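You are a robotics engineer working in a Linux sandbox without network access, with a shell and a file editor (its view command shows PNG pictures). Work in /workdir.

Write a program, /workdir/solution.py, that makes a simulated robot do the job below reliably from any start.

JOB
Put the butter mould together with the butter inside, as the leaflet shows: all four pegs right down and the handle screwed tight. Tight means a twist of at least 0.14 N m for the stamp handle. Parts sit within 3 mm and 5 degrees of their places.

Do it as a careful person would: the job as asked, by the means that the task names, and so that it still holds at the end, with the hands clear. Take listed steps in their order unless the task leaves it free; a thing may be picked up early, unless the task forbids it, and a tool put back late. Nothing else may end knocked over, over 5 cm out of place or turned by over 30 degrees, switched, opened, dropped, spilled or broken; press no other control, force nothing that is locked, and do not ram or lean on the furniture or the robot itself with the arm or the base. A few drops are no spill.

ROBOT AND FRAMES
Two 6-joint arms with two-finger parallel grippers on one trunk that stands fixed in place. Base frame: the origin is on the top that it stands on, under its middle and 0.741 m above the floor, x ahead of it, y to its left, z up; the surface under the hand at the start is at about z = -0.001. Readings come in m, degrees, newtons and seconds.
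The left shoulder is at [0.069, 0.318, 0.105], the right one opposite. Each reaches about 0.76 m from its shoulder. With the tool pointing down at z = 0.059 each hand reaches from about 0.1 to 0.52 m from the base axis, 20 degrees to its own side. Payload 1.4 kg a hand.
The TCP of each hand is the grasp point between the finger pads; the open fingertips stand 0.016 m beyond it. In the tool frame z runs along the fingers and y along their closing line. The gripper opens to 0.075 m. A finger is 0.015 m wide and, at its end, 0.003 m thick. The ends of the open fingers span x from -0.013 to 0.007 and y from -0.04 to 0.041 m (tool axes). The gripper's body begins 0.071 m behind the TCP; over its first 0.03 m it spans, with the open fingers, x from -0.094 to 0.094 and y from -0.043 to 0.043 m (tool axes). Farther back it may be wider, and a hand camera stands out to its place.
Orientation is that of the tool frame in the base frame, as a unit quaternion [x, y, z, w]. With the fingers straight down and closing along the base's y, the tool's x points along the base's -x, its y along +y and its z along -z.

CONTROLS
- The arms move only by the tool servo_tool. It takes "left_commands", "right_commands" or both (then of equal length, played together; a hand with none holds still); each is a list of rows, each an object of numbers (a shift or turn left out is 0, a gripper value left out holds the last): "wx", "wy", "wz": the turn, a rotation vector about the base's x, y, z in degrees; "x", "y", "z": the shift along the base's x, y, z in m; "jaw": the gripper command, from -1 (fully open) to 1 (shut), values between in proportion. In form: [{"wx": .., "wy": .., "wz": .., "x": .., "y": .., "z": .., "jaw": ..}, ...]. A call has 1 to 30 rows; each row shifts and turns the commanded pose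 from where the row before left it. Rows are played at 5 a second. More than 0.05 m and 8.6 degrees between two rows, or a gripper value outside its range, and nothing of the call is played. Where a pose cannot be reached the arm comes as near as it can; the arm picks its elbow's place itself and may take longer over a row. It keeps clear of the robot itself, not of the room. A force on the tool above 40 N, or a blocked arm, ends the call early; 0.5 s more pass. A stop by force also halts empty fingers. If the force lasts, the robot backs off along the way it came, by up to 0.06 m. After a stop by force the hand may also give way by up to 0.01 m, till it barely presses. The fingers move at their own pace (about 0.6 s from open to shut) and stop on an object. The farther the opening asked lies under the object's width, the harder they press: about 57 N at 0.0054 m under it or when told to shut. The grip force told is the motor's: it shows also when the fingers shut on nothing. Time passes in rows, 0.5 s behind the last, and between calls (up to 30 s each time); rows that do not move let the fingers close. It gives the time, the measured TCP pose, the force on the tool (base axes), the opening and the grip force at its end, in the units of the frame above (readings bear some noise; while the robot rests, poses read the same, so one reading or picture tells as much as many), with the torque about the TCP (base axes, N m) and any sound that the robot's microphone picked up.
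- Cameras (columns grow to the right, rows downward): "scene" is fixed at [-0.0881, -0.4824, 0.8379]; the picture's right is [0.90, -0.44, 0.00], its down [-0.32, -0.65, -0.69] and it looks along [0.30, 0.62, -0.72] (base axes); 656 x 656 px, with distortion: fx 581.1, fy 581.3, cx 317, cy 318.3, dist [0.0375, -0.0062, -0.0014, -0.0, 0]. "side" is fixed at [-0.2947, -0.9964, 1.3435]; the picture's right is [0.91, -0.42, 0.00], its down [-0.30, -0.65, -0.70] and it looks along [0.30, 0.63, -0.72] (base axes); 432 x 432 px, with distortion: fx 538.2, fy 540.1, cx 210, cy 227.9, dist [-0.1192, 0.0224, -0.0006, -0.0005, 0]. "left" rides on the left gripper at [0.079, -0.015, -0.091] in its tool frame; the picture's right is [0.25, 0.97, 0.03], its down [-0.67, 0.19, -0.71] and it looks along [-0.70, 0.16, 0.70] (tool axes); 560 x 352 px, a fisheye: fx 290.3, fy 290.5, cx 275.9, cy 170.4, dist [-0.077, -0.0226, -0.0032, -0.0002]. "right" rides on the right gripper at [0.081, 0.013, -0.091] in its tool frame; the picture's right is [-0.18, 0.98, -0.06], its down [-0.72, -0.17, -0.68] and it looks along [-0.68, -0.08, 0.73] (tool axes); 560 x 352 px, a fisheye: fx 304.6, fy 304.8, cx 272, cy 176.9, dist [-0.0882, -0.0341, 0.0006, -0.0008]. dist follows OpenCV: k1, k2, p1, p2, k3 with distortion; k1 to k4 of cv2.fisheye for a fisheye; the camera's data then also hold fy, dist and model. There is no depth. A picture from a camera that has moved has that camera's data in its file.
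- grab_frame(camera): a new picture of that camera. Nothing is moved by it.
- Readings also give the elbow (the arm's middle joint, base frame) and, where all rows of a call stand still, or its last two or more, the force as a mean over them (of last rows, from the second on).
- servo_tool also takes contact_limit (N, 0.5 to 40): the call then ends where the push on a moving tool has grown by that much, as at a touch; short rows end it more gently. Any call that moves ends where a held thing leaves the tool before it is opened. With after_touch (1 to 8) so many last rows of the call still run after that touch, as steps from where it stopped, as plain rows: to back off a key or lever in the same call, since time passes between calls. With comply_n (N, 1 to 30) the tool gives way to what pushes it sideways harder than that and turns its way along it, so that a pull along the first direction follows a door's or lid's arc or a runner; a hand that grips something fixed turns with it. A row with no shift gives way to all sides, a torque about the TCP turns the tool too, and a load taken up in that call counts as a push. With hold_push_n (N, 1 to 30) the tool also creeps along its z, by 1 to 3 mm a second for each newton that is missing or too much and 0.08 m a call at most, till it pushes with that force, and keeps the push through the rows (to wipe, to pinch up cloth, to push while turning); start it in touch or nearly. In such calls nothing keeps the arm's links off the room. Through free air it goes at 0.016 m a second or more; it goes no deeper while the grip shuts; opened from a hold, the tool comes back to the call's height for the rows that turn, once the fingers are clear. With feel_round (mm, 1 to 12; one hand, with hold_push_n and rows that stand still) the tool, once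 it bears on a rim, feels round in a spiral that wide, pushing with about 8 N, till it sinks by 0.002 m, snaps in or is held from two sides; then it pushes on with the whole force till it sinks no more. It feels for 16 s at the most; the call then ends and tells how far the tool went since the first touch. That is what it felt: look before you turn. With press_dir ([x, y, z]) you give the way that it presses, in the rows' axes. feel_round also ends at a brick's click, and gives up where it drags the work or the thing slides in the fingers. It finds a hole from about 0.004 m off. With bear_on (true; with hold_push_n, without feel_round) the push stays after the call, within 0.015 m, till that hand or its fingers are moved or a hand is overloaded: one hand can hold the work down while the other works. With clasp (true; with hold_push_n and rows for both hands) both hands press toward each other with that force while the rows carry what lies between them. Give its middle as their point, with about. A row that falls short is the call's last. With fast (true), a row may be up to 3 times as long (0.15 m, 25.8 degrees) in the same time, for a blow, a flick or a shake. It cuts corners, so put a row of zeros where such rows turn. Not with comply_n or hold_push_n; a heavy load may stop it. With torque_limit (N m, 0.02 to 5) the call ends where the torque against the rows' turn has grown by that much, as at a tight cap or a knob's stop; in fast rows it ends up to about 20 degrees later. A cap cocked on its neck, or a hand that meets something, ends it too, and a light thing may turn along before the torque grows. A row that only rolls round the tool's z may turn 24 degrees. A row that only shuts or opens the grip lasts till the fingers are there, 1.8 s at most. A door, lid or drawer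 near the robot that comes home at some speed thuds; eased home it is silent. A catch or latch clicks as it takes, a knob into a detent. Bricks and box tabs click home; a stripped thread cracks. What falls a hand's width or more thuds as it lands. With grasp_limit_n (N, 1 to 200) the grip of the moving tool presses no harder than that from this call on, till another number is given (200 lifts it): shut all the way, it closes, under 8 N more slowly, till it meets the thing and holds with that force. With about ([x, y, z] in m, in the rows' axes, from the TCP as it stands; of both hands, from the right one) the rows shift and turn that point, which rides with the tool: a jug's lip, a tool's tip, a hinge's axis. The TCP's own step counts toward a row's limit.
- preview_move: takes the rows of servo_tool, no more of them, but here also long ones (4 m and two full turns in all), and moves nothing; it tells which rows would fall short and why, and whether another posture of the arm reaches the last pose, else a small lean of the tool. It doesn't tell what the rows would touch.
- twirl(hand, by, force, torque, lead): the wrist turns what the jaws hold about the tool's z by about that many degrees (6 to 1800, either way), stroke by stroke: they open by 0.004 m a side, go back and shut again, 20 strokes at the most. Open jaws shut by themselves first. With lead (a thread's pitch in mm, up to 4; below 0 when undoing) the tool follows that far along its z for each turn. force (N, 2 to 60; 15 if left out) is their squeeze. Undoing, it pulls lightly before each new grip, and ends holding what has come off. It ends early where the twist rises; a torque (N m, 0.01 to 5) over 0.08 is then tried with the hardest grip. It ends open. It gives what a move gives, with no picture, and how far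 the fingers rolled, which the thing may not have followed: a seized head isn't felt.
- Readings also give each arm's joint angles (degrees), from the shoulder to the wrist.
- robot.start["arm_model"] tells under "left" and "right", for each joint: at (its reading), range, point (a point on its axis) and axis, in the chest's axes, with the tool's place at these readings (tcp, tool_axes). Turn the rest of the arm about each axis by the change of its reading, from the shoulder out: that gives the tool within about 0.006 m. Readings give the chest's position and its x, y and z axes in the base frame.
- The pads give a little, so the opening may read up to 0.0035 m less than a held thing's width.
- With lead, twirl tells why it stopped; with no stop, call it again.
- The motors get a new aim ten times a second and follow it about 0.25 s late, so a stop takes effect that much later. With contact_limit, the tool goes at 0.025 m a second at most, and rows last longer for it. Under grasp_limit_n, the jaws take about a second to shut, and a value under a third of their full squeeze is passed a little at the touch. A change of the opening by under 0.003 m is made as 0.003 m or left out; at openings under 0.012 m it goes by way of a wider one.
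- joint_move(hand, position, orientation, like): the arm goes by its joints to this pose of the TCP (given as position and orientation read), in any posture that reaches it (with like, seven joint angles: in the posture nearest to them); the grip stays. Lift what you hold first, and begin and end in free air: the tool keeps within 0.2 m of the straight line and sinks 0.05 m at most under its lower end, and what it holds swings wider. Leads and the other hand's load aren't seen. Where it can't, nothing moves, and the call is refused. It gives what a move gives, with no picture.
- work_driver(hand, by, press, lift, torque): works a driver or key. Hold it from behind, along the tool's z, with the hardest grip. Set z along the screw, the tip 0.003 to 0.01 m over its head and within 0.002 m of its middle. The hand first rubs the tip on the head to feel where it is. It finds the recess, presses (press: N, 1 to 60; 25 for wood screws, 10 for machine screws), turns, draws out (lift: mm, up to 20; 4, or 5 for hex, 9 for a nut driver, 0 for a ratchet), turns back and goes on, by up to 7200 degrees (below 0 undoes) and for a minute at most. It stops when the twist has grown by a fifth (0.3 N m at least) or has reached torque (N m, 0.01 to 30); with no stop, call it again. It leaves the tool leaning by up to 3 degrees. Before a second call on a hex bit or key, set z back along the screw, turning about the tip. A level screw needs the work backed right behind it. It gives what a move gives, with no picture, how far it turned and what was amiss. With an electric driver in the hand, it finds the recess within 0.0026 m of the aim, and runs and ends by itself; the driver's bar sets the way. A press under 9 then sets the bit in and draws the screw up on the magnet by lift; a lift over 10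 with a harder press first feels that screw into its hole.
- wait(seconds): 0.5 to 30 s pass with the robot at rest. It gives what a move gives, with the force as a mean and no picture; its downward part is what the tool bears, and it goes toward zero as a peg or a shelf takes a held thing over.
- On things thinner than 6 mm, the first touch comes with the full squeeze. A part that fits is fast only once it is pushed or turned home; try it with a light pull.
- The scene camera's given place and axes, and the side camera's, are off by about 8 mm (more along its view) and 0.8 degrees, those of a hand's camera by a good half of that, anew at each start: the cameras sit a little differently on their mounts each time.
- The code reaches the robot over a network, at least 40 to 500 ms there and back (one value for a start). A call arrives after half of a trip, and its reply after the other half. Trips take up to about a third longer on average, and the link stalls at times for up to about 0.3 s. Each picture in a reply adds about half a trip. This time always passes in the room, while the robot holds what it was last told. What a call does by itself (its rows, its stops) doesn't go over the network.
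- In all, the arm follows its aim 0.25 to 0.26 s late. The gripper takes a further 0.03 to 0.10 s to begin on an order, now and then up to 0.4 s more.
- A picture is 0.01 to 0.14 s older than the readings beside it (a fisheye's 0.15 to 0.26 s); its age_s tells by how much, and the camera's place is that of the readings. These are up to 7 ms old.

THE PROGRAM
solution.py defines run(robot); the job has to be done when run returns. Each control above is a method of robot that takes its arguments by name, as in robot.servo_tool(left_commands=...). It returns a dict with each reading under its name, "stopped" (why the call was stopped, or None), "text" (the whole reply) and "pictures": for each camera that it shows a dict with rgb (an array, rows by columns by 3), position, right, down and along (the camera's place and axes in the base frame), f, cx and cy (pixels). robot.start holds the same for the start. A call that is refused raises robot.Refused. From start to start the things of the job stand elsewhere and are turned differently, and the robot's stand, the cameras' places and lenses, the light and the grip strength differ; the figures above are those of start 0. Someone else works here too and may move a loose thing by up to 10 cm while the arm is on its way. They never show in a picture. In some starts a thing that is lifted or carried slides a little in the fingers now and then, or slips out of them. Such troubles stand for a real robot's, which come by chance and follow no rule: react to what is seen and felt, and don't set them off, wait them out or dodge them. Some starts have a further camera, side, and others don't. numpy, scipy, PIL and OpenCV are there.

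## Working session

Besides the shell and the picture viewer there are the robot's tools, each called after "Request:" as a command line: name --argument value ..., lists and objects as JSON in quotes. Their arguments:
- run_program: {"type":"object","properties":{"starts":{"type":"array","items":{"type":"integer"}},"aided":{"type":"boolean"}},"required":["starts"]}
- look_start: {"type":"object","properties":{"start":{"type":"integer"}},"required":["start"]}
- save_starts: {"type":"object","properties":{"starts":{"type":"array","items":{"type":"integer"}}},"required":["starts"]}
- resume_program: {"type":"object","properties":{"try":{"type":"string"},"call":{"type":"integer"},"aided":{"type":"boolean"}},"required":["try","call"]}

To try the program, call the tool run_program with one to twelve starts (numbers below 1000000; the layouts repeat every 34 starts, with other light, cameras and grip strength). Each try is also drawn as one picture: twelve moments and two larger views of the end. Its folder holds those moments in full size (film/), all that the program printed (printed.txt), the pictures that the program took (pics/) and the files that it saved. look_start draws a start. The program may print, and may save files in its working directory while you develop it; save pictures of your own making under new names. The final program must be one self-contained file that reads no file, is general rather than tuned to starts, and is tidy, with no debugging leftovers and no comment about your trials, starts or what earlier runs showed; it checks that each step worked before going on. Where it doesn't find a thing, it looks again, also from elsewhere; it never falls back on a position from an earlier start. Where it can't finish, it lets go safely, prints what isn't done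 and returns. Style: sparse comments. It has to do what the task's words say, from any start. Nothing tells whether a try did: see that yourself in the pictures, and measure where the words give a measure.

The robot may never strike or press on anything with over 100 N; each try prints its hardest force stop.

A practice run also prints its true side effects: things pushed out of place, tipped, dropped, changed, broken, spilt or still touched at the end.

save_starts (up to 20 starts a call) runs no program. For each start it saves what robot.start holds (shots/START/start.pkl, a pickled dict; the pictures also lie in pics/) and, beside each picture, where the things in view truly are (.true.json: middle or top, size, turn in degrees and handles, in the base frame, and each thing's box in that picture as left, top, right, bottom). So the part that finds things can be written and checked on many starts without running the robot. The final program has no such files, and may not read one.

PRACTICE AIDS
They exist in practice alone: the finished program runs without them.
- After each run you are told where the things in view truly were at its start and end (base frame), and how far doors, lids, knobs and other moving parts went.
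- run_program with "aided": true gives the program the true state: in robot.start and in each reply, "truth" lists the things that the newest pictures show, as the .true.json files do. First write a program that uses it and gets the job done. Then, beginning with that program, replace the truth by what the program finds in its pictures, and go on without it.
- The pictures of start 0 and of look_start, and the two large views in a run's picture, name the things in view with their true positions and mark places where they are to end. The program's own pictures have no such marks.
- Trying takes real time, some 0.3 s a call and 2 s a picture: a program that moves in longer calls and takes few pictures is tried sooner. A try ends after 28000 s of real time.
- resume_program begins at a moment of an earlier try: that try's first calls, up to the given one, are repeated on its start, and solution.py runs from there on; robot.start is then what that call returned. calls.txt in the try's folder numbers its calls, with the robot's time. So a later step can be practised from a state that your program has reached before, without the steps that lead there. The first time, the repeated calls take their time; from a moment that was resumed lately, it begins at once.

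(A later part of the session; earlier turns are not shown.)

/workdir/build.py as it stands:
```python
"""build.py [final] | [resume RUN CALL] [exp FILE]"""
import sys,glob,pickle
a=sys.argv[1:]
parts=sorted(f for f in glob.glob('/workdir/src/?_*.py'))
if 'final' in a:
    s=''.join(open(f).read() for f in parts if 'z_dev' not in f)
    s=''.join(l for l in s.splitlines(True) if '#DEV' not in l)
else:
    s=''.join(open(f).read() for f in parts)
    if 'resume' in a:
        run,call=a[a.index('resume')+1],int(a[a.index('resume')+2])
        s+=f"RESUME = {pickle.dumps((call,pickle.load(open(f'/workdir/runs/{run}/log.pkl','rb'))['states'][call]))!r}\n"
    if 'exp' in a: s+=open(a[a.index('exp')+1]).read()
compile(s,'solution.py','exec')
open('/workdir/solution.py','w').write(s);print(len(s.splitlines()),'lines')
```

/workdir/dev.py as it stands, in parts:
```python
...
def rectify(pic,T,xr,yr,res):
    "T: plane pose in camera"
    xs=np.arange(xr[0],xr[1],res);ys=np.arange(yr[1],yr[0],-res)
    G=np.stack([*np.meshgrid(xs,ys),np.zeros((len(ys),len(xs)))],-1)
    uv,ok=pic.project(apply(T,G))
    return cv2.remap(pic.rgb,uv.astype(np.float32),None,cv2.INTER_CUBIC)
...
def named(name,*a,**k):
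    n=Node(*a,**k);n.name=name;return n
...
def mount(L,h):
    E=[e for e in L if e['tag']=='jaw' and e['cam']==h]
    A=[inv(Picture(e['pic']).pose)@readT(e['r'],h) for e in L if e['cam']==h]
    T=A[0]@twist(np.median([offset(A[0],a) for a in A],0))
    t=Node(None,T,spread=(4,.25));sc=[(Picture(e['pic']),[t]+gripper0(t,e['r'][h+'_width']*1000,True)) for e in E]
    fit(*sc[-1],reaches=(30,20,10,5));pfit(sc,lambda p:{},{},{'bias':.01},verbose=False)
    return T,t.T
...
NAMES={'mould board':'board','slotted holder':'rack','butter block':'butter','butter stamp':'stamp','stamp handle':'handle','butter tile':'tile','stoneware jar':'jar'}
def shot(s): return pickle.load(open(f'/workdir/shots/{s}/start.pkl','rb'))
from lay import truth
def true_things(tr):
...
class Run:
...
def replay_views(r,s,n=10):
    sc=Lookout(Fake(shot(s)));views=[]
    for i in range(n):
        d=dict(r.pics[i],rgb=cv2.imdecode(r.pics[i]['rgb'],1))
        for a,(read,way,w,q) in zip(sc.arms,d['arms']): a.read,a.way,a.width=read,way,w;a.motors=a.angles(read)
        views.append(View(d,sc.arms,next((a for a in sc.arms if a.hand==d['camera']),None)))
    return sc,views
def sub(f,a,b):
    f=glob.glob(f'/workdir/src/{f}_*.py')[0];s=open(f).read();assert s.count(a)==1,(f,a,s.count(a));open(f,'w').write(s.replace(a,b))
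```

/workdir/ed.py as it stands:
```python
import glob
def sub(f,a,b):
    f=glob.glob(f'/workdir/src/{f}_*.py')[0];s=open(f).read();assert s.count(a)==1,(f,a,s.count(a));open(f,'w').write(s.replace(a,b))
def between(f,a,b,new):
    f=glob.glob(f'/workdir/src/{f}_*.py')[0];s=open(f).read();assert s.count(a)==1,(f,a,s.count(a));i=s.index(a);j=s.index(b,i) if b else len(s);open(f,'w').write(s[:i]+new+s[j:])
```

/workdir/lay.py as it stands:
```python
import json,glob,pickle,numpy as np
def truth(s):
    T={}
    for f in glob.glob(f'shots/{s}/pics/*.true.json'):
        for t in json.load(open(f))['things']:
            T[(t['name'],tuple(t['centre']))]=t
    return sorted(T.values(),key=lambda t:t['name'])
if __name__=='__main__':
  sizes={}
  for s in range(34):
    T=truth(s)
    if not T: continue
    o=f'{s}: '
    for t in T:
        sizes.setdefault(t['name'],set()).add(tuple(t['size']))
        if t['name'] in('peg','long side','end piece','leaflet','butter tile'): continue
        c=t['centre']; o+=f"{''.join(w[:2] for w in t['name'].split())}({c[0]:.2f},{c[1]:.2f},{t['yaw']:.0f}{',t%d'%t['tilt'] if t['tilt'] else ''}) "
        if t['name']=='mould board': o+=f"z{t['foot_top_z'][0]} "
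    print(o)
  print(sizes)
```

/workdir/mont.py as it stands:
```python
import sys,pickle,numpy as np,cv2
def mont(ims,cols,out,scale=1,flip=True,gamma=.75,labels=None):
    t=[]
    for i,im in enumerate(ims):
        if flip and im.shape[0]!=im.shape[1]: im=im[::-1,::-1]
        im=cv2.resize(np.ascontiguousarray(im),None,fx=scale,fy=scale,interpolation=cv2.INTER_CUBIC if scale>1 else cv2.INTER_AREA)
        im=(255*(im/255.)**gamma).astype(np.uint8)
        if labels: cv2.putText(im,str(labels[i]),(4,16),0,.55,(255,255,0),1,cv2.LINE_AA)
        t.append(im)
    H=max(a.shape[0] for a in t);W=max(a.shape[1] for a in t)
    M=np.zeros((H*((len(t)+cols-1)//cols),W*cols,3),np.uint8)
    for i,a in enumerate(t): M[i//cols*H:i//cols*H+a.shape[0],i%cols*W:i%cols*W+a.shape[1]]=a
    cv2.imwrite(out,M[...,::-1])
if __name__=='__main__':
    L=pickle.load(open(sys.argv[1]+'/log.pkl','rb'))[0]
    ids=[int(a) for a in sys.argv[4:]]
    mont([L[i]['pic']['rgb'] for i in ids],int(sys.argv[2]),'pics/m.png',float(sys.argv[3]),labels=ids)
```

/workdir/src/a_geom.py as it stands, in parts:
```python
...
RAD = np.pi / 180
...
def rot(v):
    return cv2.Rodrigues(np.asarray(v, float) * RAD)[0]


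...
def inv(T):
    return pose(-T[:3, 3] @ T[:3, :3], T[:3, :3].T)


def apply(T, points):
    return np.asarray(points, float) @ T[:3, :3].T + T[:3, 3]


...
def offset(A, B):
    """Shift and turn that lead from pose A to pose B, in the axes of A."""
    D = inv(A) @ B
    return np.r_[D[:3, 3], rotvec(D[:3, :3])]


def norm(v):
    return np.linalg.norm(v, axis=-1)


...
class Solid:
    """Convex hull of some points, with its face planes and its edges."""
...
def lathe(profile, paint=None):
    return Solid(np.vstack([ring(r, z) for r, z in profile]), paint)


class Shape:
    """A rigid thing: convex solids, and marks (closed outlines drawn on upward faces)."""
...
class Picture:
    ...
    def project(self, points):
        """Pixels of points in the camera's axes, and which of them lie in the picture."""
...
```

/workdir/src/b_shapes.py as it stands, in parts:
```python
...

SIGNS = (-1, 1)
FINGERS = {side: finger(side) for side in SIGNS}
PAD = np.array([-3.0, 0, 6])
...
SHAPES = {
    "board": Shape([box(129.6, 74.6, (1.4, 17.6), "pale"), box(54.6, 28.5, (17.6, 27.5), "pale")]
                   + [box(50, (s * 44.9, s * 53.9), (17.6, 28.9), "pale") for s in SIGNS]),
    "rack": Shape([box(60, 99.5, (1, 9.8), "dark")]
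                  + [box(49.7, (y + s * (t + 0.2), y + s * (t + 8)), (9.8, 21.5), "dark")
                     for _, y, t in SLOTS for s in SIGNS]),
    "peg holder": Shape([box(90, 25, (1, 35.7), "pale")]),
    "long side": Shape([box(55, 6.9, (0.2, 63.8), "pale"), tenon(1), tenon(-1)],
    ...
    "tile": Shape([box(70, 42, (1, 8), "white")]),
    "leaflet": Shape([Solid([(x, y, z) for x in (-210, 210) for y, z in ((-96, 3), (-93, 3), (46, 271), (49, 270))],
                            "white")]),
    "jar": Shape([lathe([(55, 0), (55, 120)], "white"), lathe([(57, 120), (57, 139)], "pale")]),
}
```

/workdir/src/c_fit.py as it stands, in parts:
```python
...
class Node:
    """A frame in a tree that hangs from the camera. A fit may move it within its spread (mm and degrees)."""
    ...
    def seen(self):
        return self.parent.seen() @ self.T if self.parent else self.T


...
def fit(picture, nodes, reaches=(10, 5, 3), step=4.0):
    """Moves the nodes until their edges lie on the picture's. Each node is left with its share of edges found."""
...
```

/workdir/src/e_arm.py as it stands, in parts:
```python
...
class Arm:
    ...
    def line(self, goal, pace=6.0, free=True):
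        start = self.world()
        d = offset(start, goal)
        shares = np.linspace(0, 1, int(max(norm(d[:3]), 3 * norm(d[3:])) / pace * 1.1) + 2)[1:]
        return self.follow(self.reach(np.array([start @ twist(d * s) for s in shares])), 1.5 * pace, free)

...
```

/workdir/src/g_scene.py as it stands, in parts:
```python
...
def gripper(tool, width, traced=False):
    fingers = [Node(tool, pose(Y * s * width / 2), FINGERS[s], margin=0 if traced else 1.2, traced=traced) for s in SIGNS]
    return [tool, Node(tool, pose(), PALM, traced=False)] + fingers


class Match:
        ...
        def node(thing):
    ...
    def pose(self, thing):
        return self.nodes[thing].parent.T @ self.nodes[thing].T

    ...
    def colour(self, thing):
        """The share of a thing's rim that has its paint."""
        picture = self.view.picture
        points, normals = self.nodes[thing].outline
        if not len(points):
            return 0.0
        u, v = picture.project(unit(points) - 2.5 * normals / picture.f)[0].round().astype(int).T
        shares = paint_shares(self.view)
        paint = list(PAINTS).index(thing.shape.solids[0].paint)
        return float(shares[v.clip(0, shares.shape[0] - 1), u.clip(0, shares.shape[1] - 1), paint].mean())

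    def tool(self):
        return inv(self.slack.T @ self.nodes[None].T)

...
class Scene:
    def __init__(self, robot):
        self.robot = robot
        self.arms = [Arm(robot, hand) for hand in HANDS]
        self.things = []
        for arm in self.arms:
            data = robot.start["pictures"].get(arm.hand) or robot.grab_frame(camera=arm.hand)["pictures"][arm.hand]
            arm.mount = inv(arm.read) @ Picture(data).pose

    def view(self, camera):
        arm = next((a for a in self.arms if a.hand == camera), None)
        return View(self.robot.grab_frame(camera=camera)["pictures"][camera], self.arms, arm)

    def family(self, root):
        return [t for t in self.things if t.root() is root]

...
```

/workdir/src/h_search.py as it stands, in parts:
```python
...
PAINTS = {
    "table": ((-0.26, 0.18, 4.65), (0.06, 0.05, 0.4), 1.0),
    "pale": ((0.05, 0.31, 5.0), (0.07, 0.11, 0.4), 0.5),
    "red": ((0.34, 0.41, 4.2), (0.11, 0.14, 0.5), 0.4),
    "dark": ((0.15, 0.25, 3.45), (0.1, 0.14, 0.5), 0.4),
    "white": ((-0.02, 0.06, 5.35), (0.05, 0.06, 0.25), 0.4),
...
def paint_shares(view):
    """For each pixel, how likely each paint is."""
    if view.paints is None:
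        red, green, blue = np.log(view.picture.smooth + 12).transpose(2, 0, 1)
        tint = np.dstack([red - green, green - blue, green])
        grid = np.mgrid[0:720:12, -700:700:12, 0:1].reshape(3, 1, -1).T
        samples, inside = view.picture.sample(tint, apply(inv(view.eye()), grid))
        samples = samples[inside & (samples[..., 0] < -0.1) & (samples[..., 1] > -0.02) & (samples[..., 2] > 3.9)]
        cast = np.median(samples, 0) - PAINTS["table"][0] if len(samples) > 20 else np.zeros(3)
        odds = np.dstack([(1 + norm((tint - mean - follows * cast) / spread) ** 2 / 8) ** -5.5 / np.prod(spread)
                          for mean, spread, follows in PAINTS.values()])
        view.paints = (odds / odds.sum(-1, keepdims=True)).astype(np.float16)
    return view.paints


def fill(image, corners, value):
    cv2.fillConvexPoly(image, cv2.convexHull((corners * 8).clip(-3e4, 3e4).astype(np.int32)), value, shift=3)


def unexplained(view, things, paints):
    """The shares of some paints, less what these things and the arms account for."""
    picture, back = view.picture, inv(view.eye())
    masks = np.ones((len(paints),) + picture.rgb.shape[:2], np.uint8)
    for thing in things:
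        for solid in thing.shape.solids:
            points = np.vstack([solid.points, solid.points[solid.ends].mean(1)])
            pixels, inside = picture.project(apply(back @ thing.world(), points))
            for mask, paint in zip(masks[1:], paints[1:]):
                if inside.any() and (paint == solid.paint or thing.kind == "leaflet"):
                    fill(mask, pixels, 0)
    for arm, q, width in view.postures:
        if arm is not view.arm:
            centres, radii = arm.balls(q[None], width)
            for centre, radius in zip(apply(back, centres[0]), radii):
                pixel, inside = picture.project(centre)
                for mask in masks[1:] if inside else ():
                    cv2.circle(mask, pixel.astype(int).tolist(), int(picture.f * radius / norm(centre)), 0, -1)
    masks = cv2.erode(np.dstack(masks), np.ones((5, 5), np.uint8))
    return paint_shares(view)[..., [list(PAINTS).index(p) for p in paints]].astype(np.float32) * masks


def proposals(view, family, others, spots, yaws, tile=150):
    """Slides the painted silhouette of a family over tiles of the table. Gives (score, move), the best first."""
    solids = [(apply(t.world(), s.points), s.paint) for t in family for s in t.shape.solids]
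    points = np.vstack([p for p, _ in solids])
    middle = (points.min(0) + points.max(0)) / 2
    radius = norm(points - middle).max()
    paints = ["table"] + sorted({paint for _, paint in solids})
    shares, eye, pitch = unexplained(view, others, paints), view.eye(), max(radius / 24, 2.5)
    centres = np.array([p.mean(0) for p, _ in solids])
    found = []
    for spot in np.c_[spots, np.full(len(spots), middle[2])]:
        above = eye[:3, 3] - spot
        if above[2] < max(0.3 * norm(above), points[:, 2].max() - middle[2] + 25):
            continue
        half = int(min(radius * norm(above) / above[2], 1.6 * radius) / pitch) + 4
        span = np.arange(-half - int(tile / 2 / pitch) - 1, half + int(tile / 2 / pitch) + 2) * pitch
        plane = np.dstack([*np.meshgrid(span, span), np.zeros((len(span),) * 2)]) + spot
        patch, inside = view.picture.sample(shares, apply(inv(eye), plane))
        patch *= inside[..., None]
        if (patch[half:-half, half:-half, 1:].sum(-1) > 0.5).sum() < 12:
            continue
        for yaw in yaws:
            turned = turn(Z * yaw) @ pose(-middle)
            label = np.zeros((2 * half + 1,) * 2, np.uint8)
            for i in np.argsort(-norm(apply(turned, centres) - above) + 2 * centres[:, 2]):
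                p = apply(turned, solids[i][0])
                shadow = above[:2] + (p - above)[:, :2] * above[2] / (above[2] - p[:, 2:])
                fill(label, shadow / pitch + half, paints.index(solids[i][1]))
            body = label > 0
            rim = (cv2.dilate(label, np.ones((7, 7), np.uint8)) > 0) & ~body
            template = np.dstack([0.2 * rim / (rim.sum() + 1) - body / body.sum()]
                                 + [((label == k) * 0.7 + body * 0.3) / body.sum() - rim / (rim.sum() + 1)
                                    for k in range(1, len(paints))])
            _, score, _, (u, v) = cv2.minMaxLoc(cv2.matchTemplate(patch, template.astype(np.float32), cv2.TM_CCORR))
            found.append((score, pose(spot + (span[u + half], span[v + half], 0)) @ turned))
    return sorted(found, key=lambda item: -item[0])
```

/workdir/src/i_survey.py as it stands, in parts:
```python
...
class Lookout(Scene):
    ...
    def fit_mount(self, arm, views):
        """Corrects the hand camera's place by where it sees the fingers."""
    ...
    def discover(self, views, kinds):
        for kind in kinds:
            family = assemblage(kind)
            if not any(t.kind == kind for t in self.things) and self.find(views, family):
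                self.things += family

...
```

View /workdir/pics/m.png

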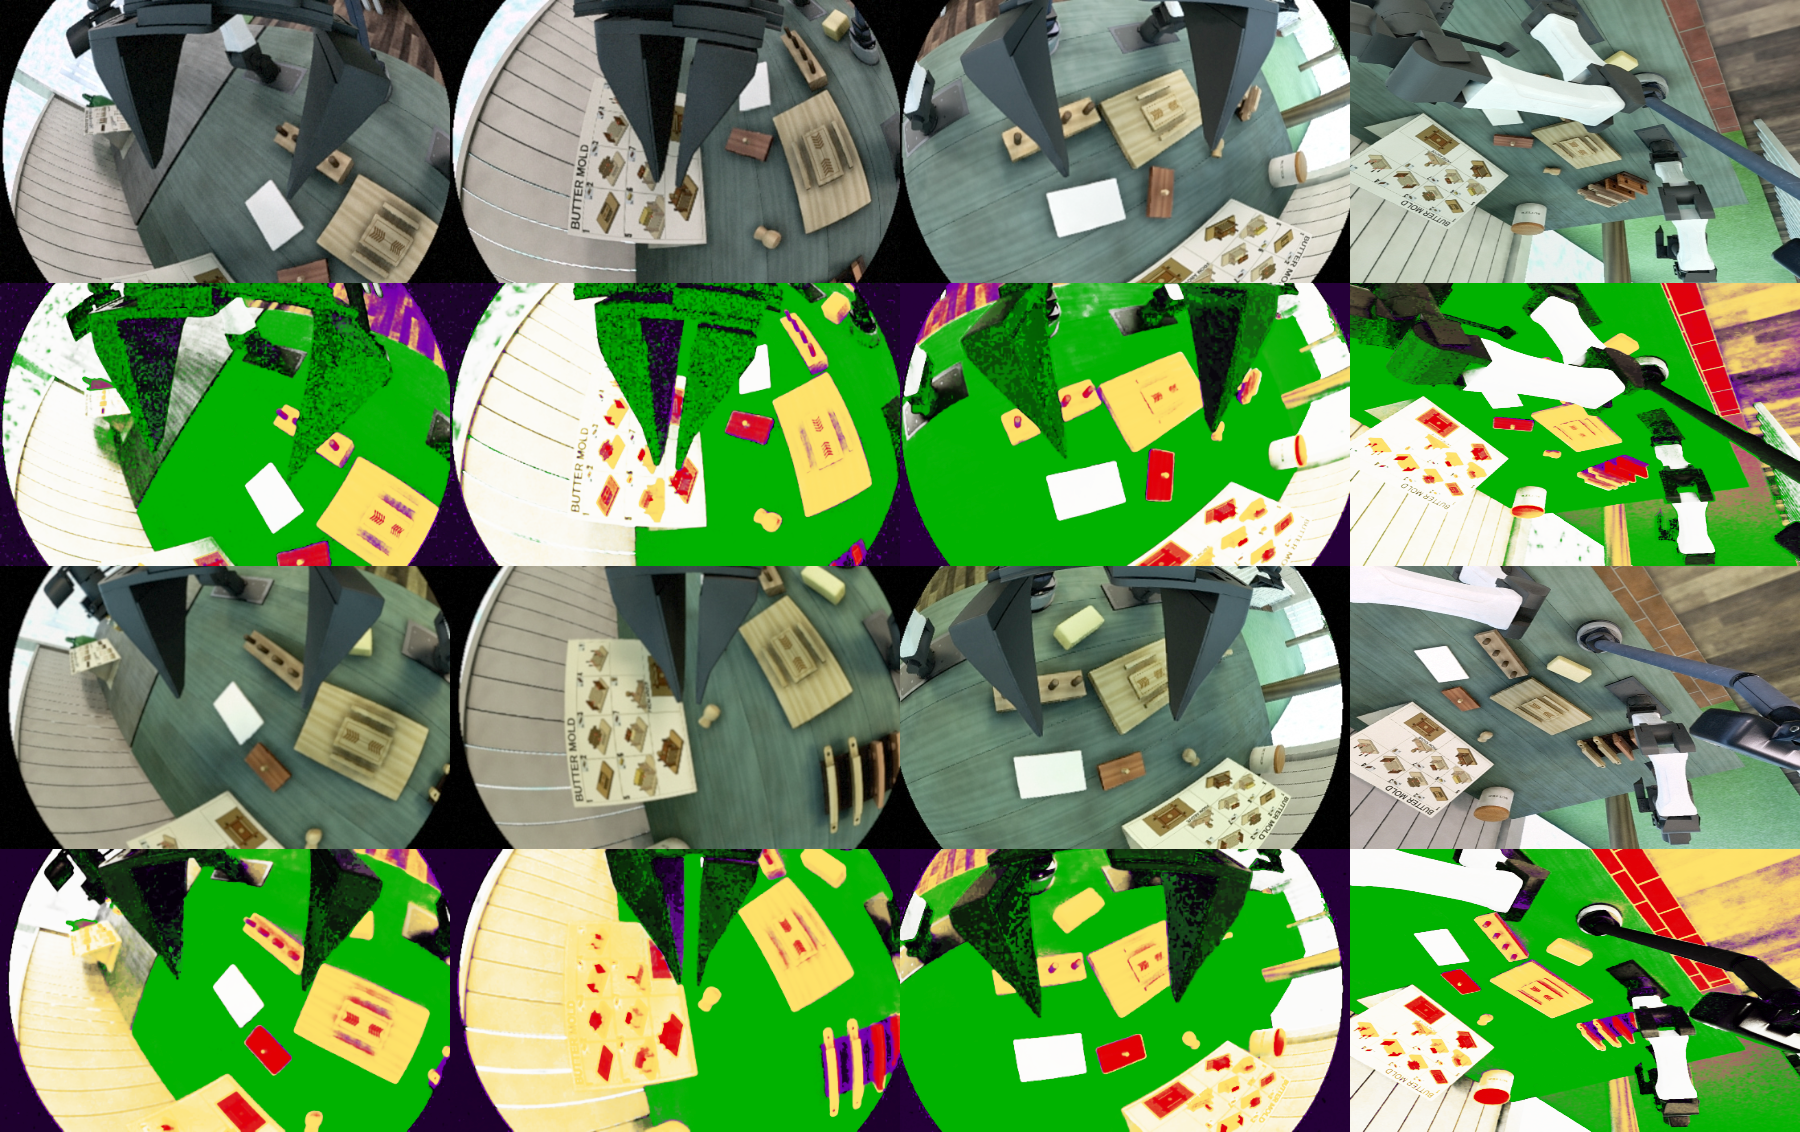

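```bash
cd /workdir && python3 - <<'EOF'
from dev import *
s=2;st=shot(s);p=Picture(st['pictures']['scene'])
for s,c in((33,'side'),):
    st=shot(s);p=Picture(st['pictures'][c]);cam=Node(None,pose(),spread=(8,.8));w=Node(cam,inv(p.pose))
    ns=[cam,w]+[named(n,w,T,SHAPES[n]) for n,T,t in true_things(truth(s))];fit(p,ns,(20,12,6,3))
    L=[n for n in ns[2:] if n.name=='leaflet'][0]
    T=L.seen()@pose((0,-96,3),rot(X*np.arctan2(268,142)/RAD))
    im=rectify(p,T,(-230,230),(-20,320),.5)
    for x in range(-200,201,50): cv2.line(im,(2*(x+230),0),(2*(x+230),680),(0,0,255),1);cv2.putText(im,str(x),(2*(x+230),12),0,.45,(0,0,255))
    for y in range(0,301,50): cv2.line(im,(0,2*(320-y)),(920,2*(320-y)),(0,0,255),1);cv2.putText(im,str(y),(0,2*(320-y)),0,.45,(0,0,255))
    mont([im],1,'pics/m.png',flip=False,gamma=1)
EOF
```

```text
(no output)
```

View /workdir/pics/m.png

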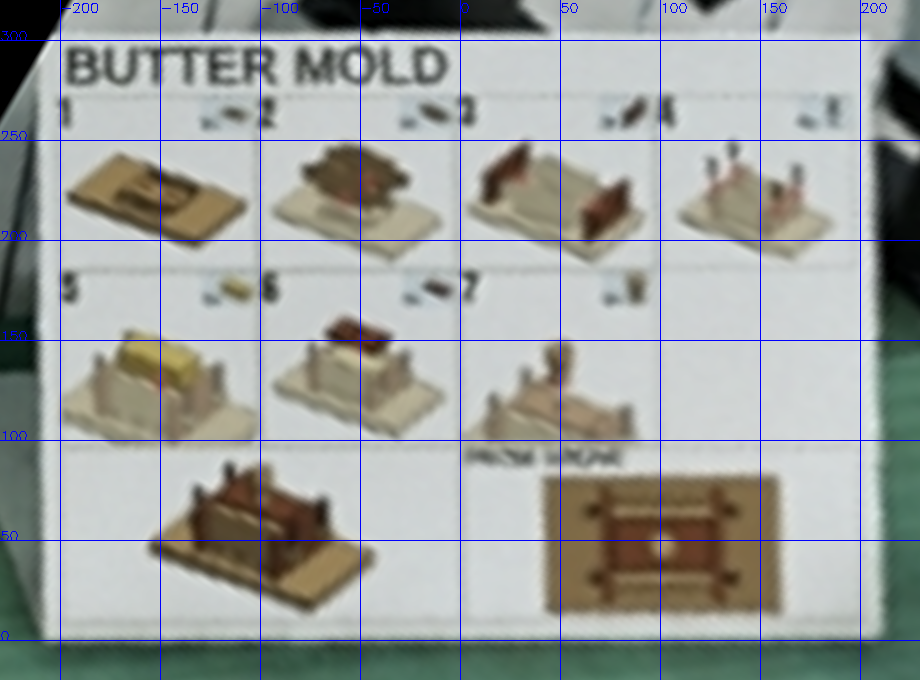

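```bash
cd /workdir && python3 - <<'EOF'
from ed import *
sub('b','''SIGNS = (-1, 1)
''','''def page(x, up, wide, high):
    """Corners of a rectangle on the leaflet."""
    return apply(pose((0, -96, 3), rot(X * 62.1)), [(x + a * wide, up + b * high, 0) for a in SIGNS for b in SIGNS])


SIGNS = (-1, 1)
''')
between('b','    "leaflet":','    "jar"','''    "leaflet": Shape([Solid(np.vstack([page(0, 151.5, 210, 151.5) + Y * y for y in (0, 3)]), "paper")]),
''')
sub('b','''lathe([(55, 0), (55, 120)], "white"), lathe([(57, 120), (57, 139)], "pale")]),
}
''','''lathe([(55.5, 0), (55.5, 121)], "paper"), lathe([(57, 121), (57, 137)], "brown")]),
}
PRINTS = [page(*picture) for picture in ((-152, 220, 32, 16), (-52, 222, 28, 22), (48, 218, 32, 20), (-150, 122, 34, 22),
                                         (-52, 132, 28, 22), (45, 112, 32, 14), (-100, 50, 38, 26), (101, 48, 58, 34))]
''')
between('h','        view.paints = (odds','def fill','''        share = dict(zip(PAINTS, (odds / odds.sum(-1, keepdims=True)).transpose(2, 0, 1)))
        share["brown"] = share["pale"] + share["red"]
        darker = (cv2.morphologyEx(blue, cv2.MORPH_CLOSE, np.ones((61, 61))) - blue - 0.1) * 4
        share["print"] = (share["brown"] + share["dark"]) * darker.clip(0, 1)
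        share["paper"] = (share["white"] + share["pale"]) * (1 - darker.clip(0, 1))
        view.paints = {paint: values.astype(np.float16) for paint, values in share.items()}
    return view.paints


''')
between('h','    masks = cv2.erode','def proposals','''    for node in gripper(Node(None, inv(view.mount())), view.width)[1:] if view.arm else ():
        for solid, mask in itertools.product(node.shape.solids, masks):
            fill(mask, picture.project(apply(node.seen(), solid.points))[0], 0)
    masks = cv2.erode(np.dstack(masks), np.ones((5, 5), np.uint8))
    return np.dstack([paint_shares(view)[paint] for paint in paints]).astype(np.float32) * masks


''')
sub('h','''    paints = ["table"] + sorted({paint for _, paint in solids})
''','''    centres = np.array([p.mean(0) for p, _ in solids])
    prints = [(apply(family[0].T, corners), "print") for corners in PRINTS if family[0].kind == "leaflet"]
    paints = ["table"] + sorted({paint for _, paint in solids + prints})
''')
sub('h','''max(radius / 24, 2.5)
    centres = np.array([p.mean(0) for p, _ in solids])
''','''max(radius / 24, 2.5)
''')
between('h','            for i in np.argsort(-norm','            _, score, _','''            order = np.argsort(2 * centres[:, 2] - norm(apply(turned, centres) - above))
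            for p, paint in [solids[i] for i in order] + prints:
                p = apply(turned, p)
                shadow = above[:2] + (p - above)[:, :2] * above[2] / (above[2] - p[:, 2:])
                fill(label, shadow / pitch + half, paints.index(paint))
            body = label > 0
            rim = (cv2.dilate(label, np.ones((7, 7), np.uint8)) > 0) & ~body
            body, rim = body / body.sum(), rim / (rim.sum() + 1)
            template = np.dstack([0.2 * rim - body] + [body * (0.3 + 0.7 * (label == k)) - rim for k in range(1, len(paints))])
            if prints:
                paper, printed = [(label == k) / ((label == k).sum() + 1) for k in (1, 2)]
                template = np.dstack([template[..., 0], 0.5 * paper - 0.3 * printed - 0.1 * rim, 0.8 * (printed - paper)])
''')
between('g','        shares = paint_shares(self.view)','    def tool','''        shares = paint_shares(self.view)[thing.shape.solids[0].paint]
        return float(shares[v.clip(0, shares.shape[0] - 1), u.clip(0, shares.shape[1] - 1)].mean())

''')
EOF
cat > t20.py <<'EOF'
from dev import *
import dev,time
dev.log=lambda *a:print(*a,end='; ')
for run in sys.argv[1:]:
    s=int(run.split('start')[1]);sc,views=replay_views(Run(run),s if os.path.exists(f'shots/{s}') else s%34);t0=time.time()
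    for a in sc.arms: m=a.mount;sc.fit_mount(a,[v for v in views if v.arm is a]);print(offset(m,a.mount))
    sc.discover(views,("board","leaflet", "rack", "peg holder", "butter", "stamp", "jar", "tile", "handle"));print(time.time()-t0)
EOF
python3 t20.py 010_start0 & python3 t20.py 010_start23 >/tmp/o2; wait; cat /tmp/o2; python3 build.py
```

```text
[-5.39 -3.45  4.54 -0.06 -0.21  0.22]
[ 0.22 -4.48  8.93  0.27  0.29 -0.07]
find board 1.98 [261.88 207.02  15.15] left; find leaflet 1.86 [633.72  83.24 136.89] None; find rack 1.76 [287.15 511.64  11.25] None; find peg holder 1.27 [215.52 -26.47  18.35] left; find butter 1.28 [260.23 373.84  22.  ] right; find stamp 1.75 [421.24 103.81  16.15] None; find jar 1.68 [662.7  602.25  68.5 ] None; find tile 1.98 [371.33 -38.42   4.5 ] left; find handle 1.86 [415.63 315.2   16.2 ] left; 55.621124267578125
[ 1.68 -1.4   7.15 -0.18 -0.34 -0.04]
[-3.18 -1.53  6.8  -0.23 -0.05  0.  ]
find board 1.81 [294.75 199.4   15.15] None; find leaflet 1.82 [686.72 170.4  136.89] None; find rack 1.47 [240.74 477.87  11.25] None; find peg holder 1.61 [233.54 -61.83  18.35] None; find butter 1.87 [131.07  72.56  22.  ] None; find stamp 1.77 [454.87  20.05  16.15] left; find jar 1.48 [770.82 575.48  68.5 ] None; find tile 2.01 [ 388.18 -118.64    4.5 ] left; find handle 1.75 [541.85 211.84  16.2 ] left; 58.67490482330322
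1433 lines
```

Request:
run_program --starts '[0,23]' --aided true

```text
start 0: the program ran to its end; ended at 142 s after 57 calls; force stops 0; side effects: none; picture: runs/011_start0/film.png
truly, at the start (base frame, m): mould board middle [0.268, 0.194, 0.014], turned -89.0 degrees; long side middle [0.319, 0.52, 0.041], turned 111.0 degrees; long side middle [0.367, 0.538, 0.041], turned 111.0 degrees; end piece middle [0.221, 0.483, 0.041], turned 111.0 degrees; end piece middle [0.27, 0.501, 0.041], turned 111.0 degrees; peg middle [0.206, 0.018, 0.039], turned -68.0 degrees; peg middle [0.205, -0.028, 0.039], turned 38.0 degrees; peg middle [0.204, -0.074, 0.039], turned -95.0 degrees; peg middle [0.203, -0.12, 0.039], turned 65.0 degrees; butter block middle [0.036, -0.106, 0.021], turned -159.0 degrees; butter stamp middle [0.42, 0.095, 0.015], turned -37.0 degrees; stamp handle middle [0.417, 0.309, 0.015], turned -112.0 degrees; slotted holder middle [0.294, 0.511, 0.01], turned -69.0 degrees; butter tile middle [0.363, -0.056, 0.003], turned -106.0 degrees; peg holder middle [0.205, -0.051, 0.017], turned -91.0 degrees; leaflet middle [0.652, 0.075, 0.132], turned -93.0 degrees
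truly, at the end (base frame, m): mould board middle [0.268, 0.194, 0.014], turned -89.0 degrees; long side middle [0.319, 0.52, 0.041], turned 111.0 degrees; long side middle [0.367, 0.538, 0.041], turned 111.0 degrees; end piece middle [0.221, 0.483, 0.041], turned 111.0 degrees; end piece middle [0.27, 0.501, 0.041], turned 111.0 degrees; peg middle [0.206, 0.018, 0.039], turned -67.0 degrees; peg middle [0.204, -0.074, 0.039], turned -95.0 degrees; peg middle [0.203, -0.12, 0.039], turned 65.0 degrees; butter block middle [0.036, -0.106, 0.021], turned -159.0 degrees; butter stamp middle [0.42, 0.095, 0.015], turned -37.0 degrees; stamp handle middle [0.417, 0.309, 0.015], turned -112.0 degrees; slotted holder middle [0.294, 0.511, 0.01], turned -69.0 degrees; apple cider bottle middle [0.262, -0.81, 0.074], turned -93.0 degrees
CRASH self.survey()
    ~~~~~~~~~~~^^
  File "solution.py", line 1097, in survey
    self.tune(arm)
    ~~~~~~~~~^^^^^
  File "solution.py", line 1076, in tune
    raise Trouble(f"the {arm.hand} hand does not see the board well enough")
<run_path>.Trouble: the left hand does not see the board well enough

start 23: the program ran to its end; ended at 1161 s after 674 calls; force stops 0; side effects: none; picture: runs/011_start23/film.png
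truly, at the start (base frame, m): mould board middle [0.299, 0.183, 0.006], turned -86.0 degrees; long side middle [0.268, 0.472, 0.033], turned 83.0 degrees; long side middle [0.32, 0.465, 0.033], turned 83.0 degrees; end piece middle [0.165, 0.485, 0.033], turned 83.0 degrees; end piece middle [0.217, 0.478, 0.033], turned 83.0 degrees; peg middle [0.245, -0.002, 0.031], turned -95.0 degrees; peg middle [0.235, -0.046, 0.031], turned 178.0 degrees; peg middle [0.224, -0.091, 0.031], turned 78.0 degrees; peg middle [0.214, -0.136, 0.031], turned 148.0 degrees; butter block middle [0.13, 0.068, 0.013], turned 108.0 degrees; butter stamp middle [0.454, 0.024, 0.007], turned -102.0 degrees; stamp handle middle [0.533, 0.214, 0.007], turned -45.0 degrees; butter tile middle [0.386, -0.117, -0.005], turned -110.0 degrees; slotted holder middle [0.243, 0.475, 0.002], turned -97.0 degrees; peg holder middle [0.229, -0.069, 0.009], turned -103.0 degrees; leaflet middle [0.702, 0.155, 0.124], turned -99.0 degrees
truly, at the end (base frame, m): mould board middle [0.299, 0.182, 0.006], turned -86.0 degrees; long side middle [0.263, 0.18, 0.043], turned -86.0 degrees; long side middle [0.336, 0.188, 0.043], turned -86.0 degrees; end piece middle [0.294, 0.246, 0.043], turned 4.0 degrees; end piece middle [0.303, 0.119, 0.043], turned 4.0 degrees; peg middle [0.33, 0.263, 0.059], turned 168.0 degrees; peg middle [0.14, 0.202, -0.002], turned -69.0 degrees; peg middle [0.236, 0.046, 0.023], turned 44.0 degrees; peg middle [0.42, 0.048, -0.002], turned 178.0 degrees; butter block middle [0.299, 0.181, 0.043], turned 95.0 degrees; butter stamp middle [0.299, 0.182, 0.081], turned -85.0 degrees; stamp handle middle [0.533, 0.214, 0.007], turned -45.0 degrees; peg holder middle [0.23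, -0.069, 0.009], turned -103.0 degrees; slotted holder middle [0.243, 0.475, 0.002], turned -97.0 degrees; butter tile middle [0.386, -0.117, -0.005], turned -110.0 degrees; leaflet middle [0.702, 0.155, 0.124], turned -99.0 degrees
```

```bash
cd /workdir && ls && wc -l src/*.py
```

```text
build.py
cal.pkl
col.pkl
dev.py
ed.py
kin0.py
lay.py
mont.py
par.pkl
pics
runs
shots
show.py
solution.py
src
start0
t1.py
t10.py
t11.py
t12.py
t13.py
t14.py
t14b.py
t15.py
t15b.py
t16.py
t17.py
t18.py
t19.py
t2.py
t20.py
t3.py
t4.py
t5.py
t6.py
t7.py
t8.py
t9.py
  206 src/a_geom.py
   55 src/b_shapes.py
   99 src/c_fit.py
   63 src/d_kin.py
  225 src/e_arm.py
  207 src/g_scene.py
  104 src/h_search.py
  141 src/i_survey.py
   64 src/k_plan.py
   47 src/kin.py
  159 src/m_job.py
  110 src/z_dev.py
 1480 total
```

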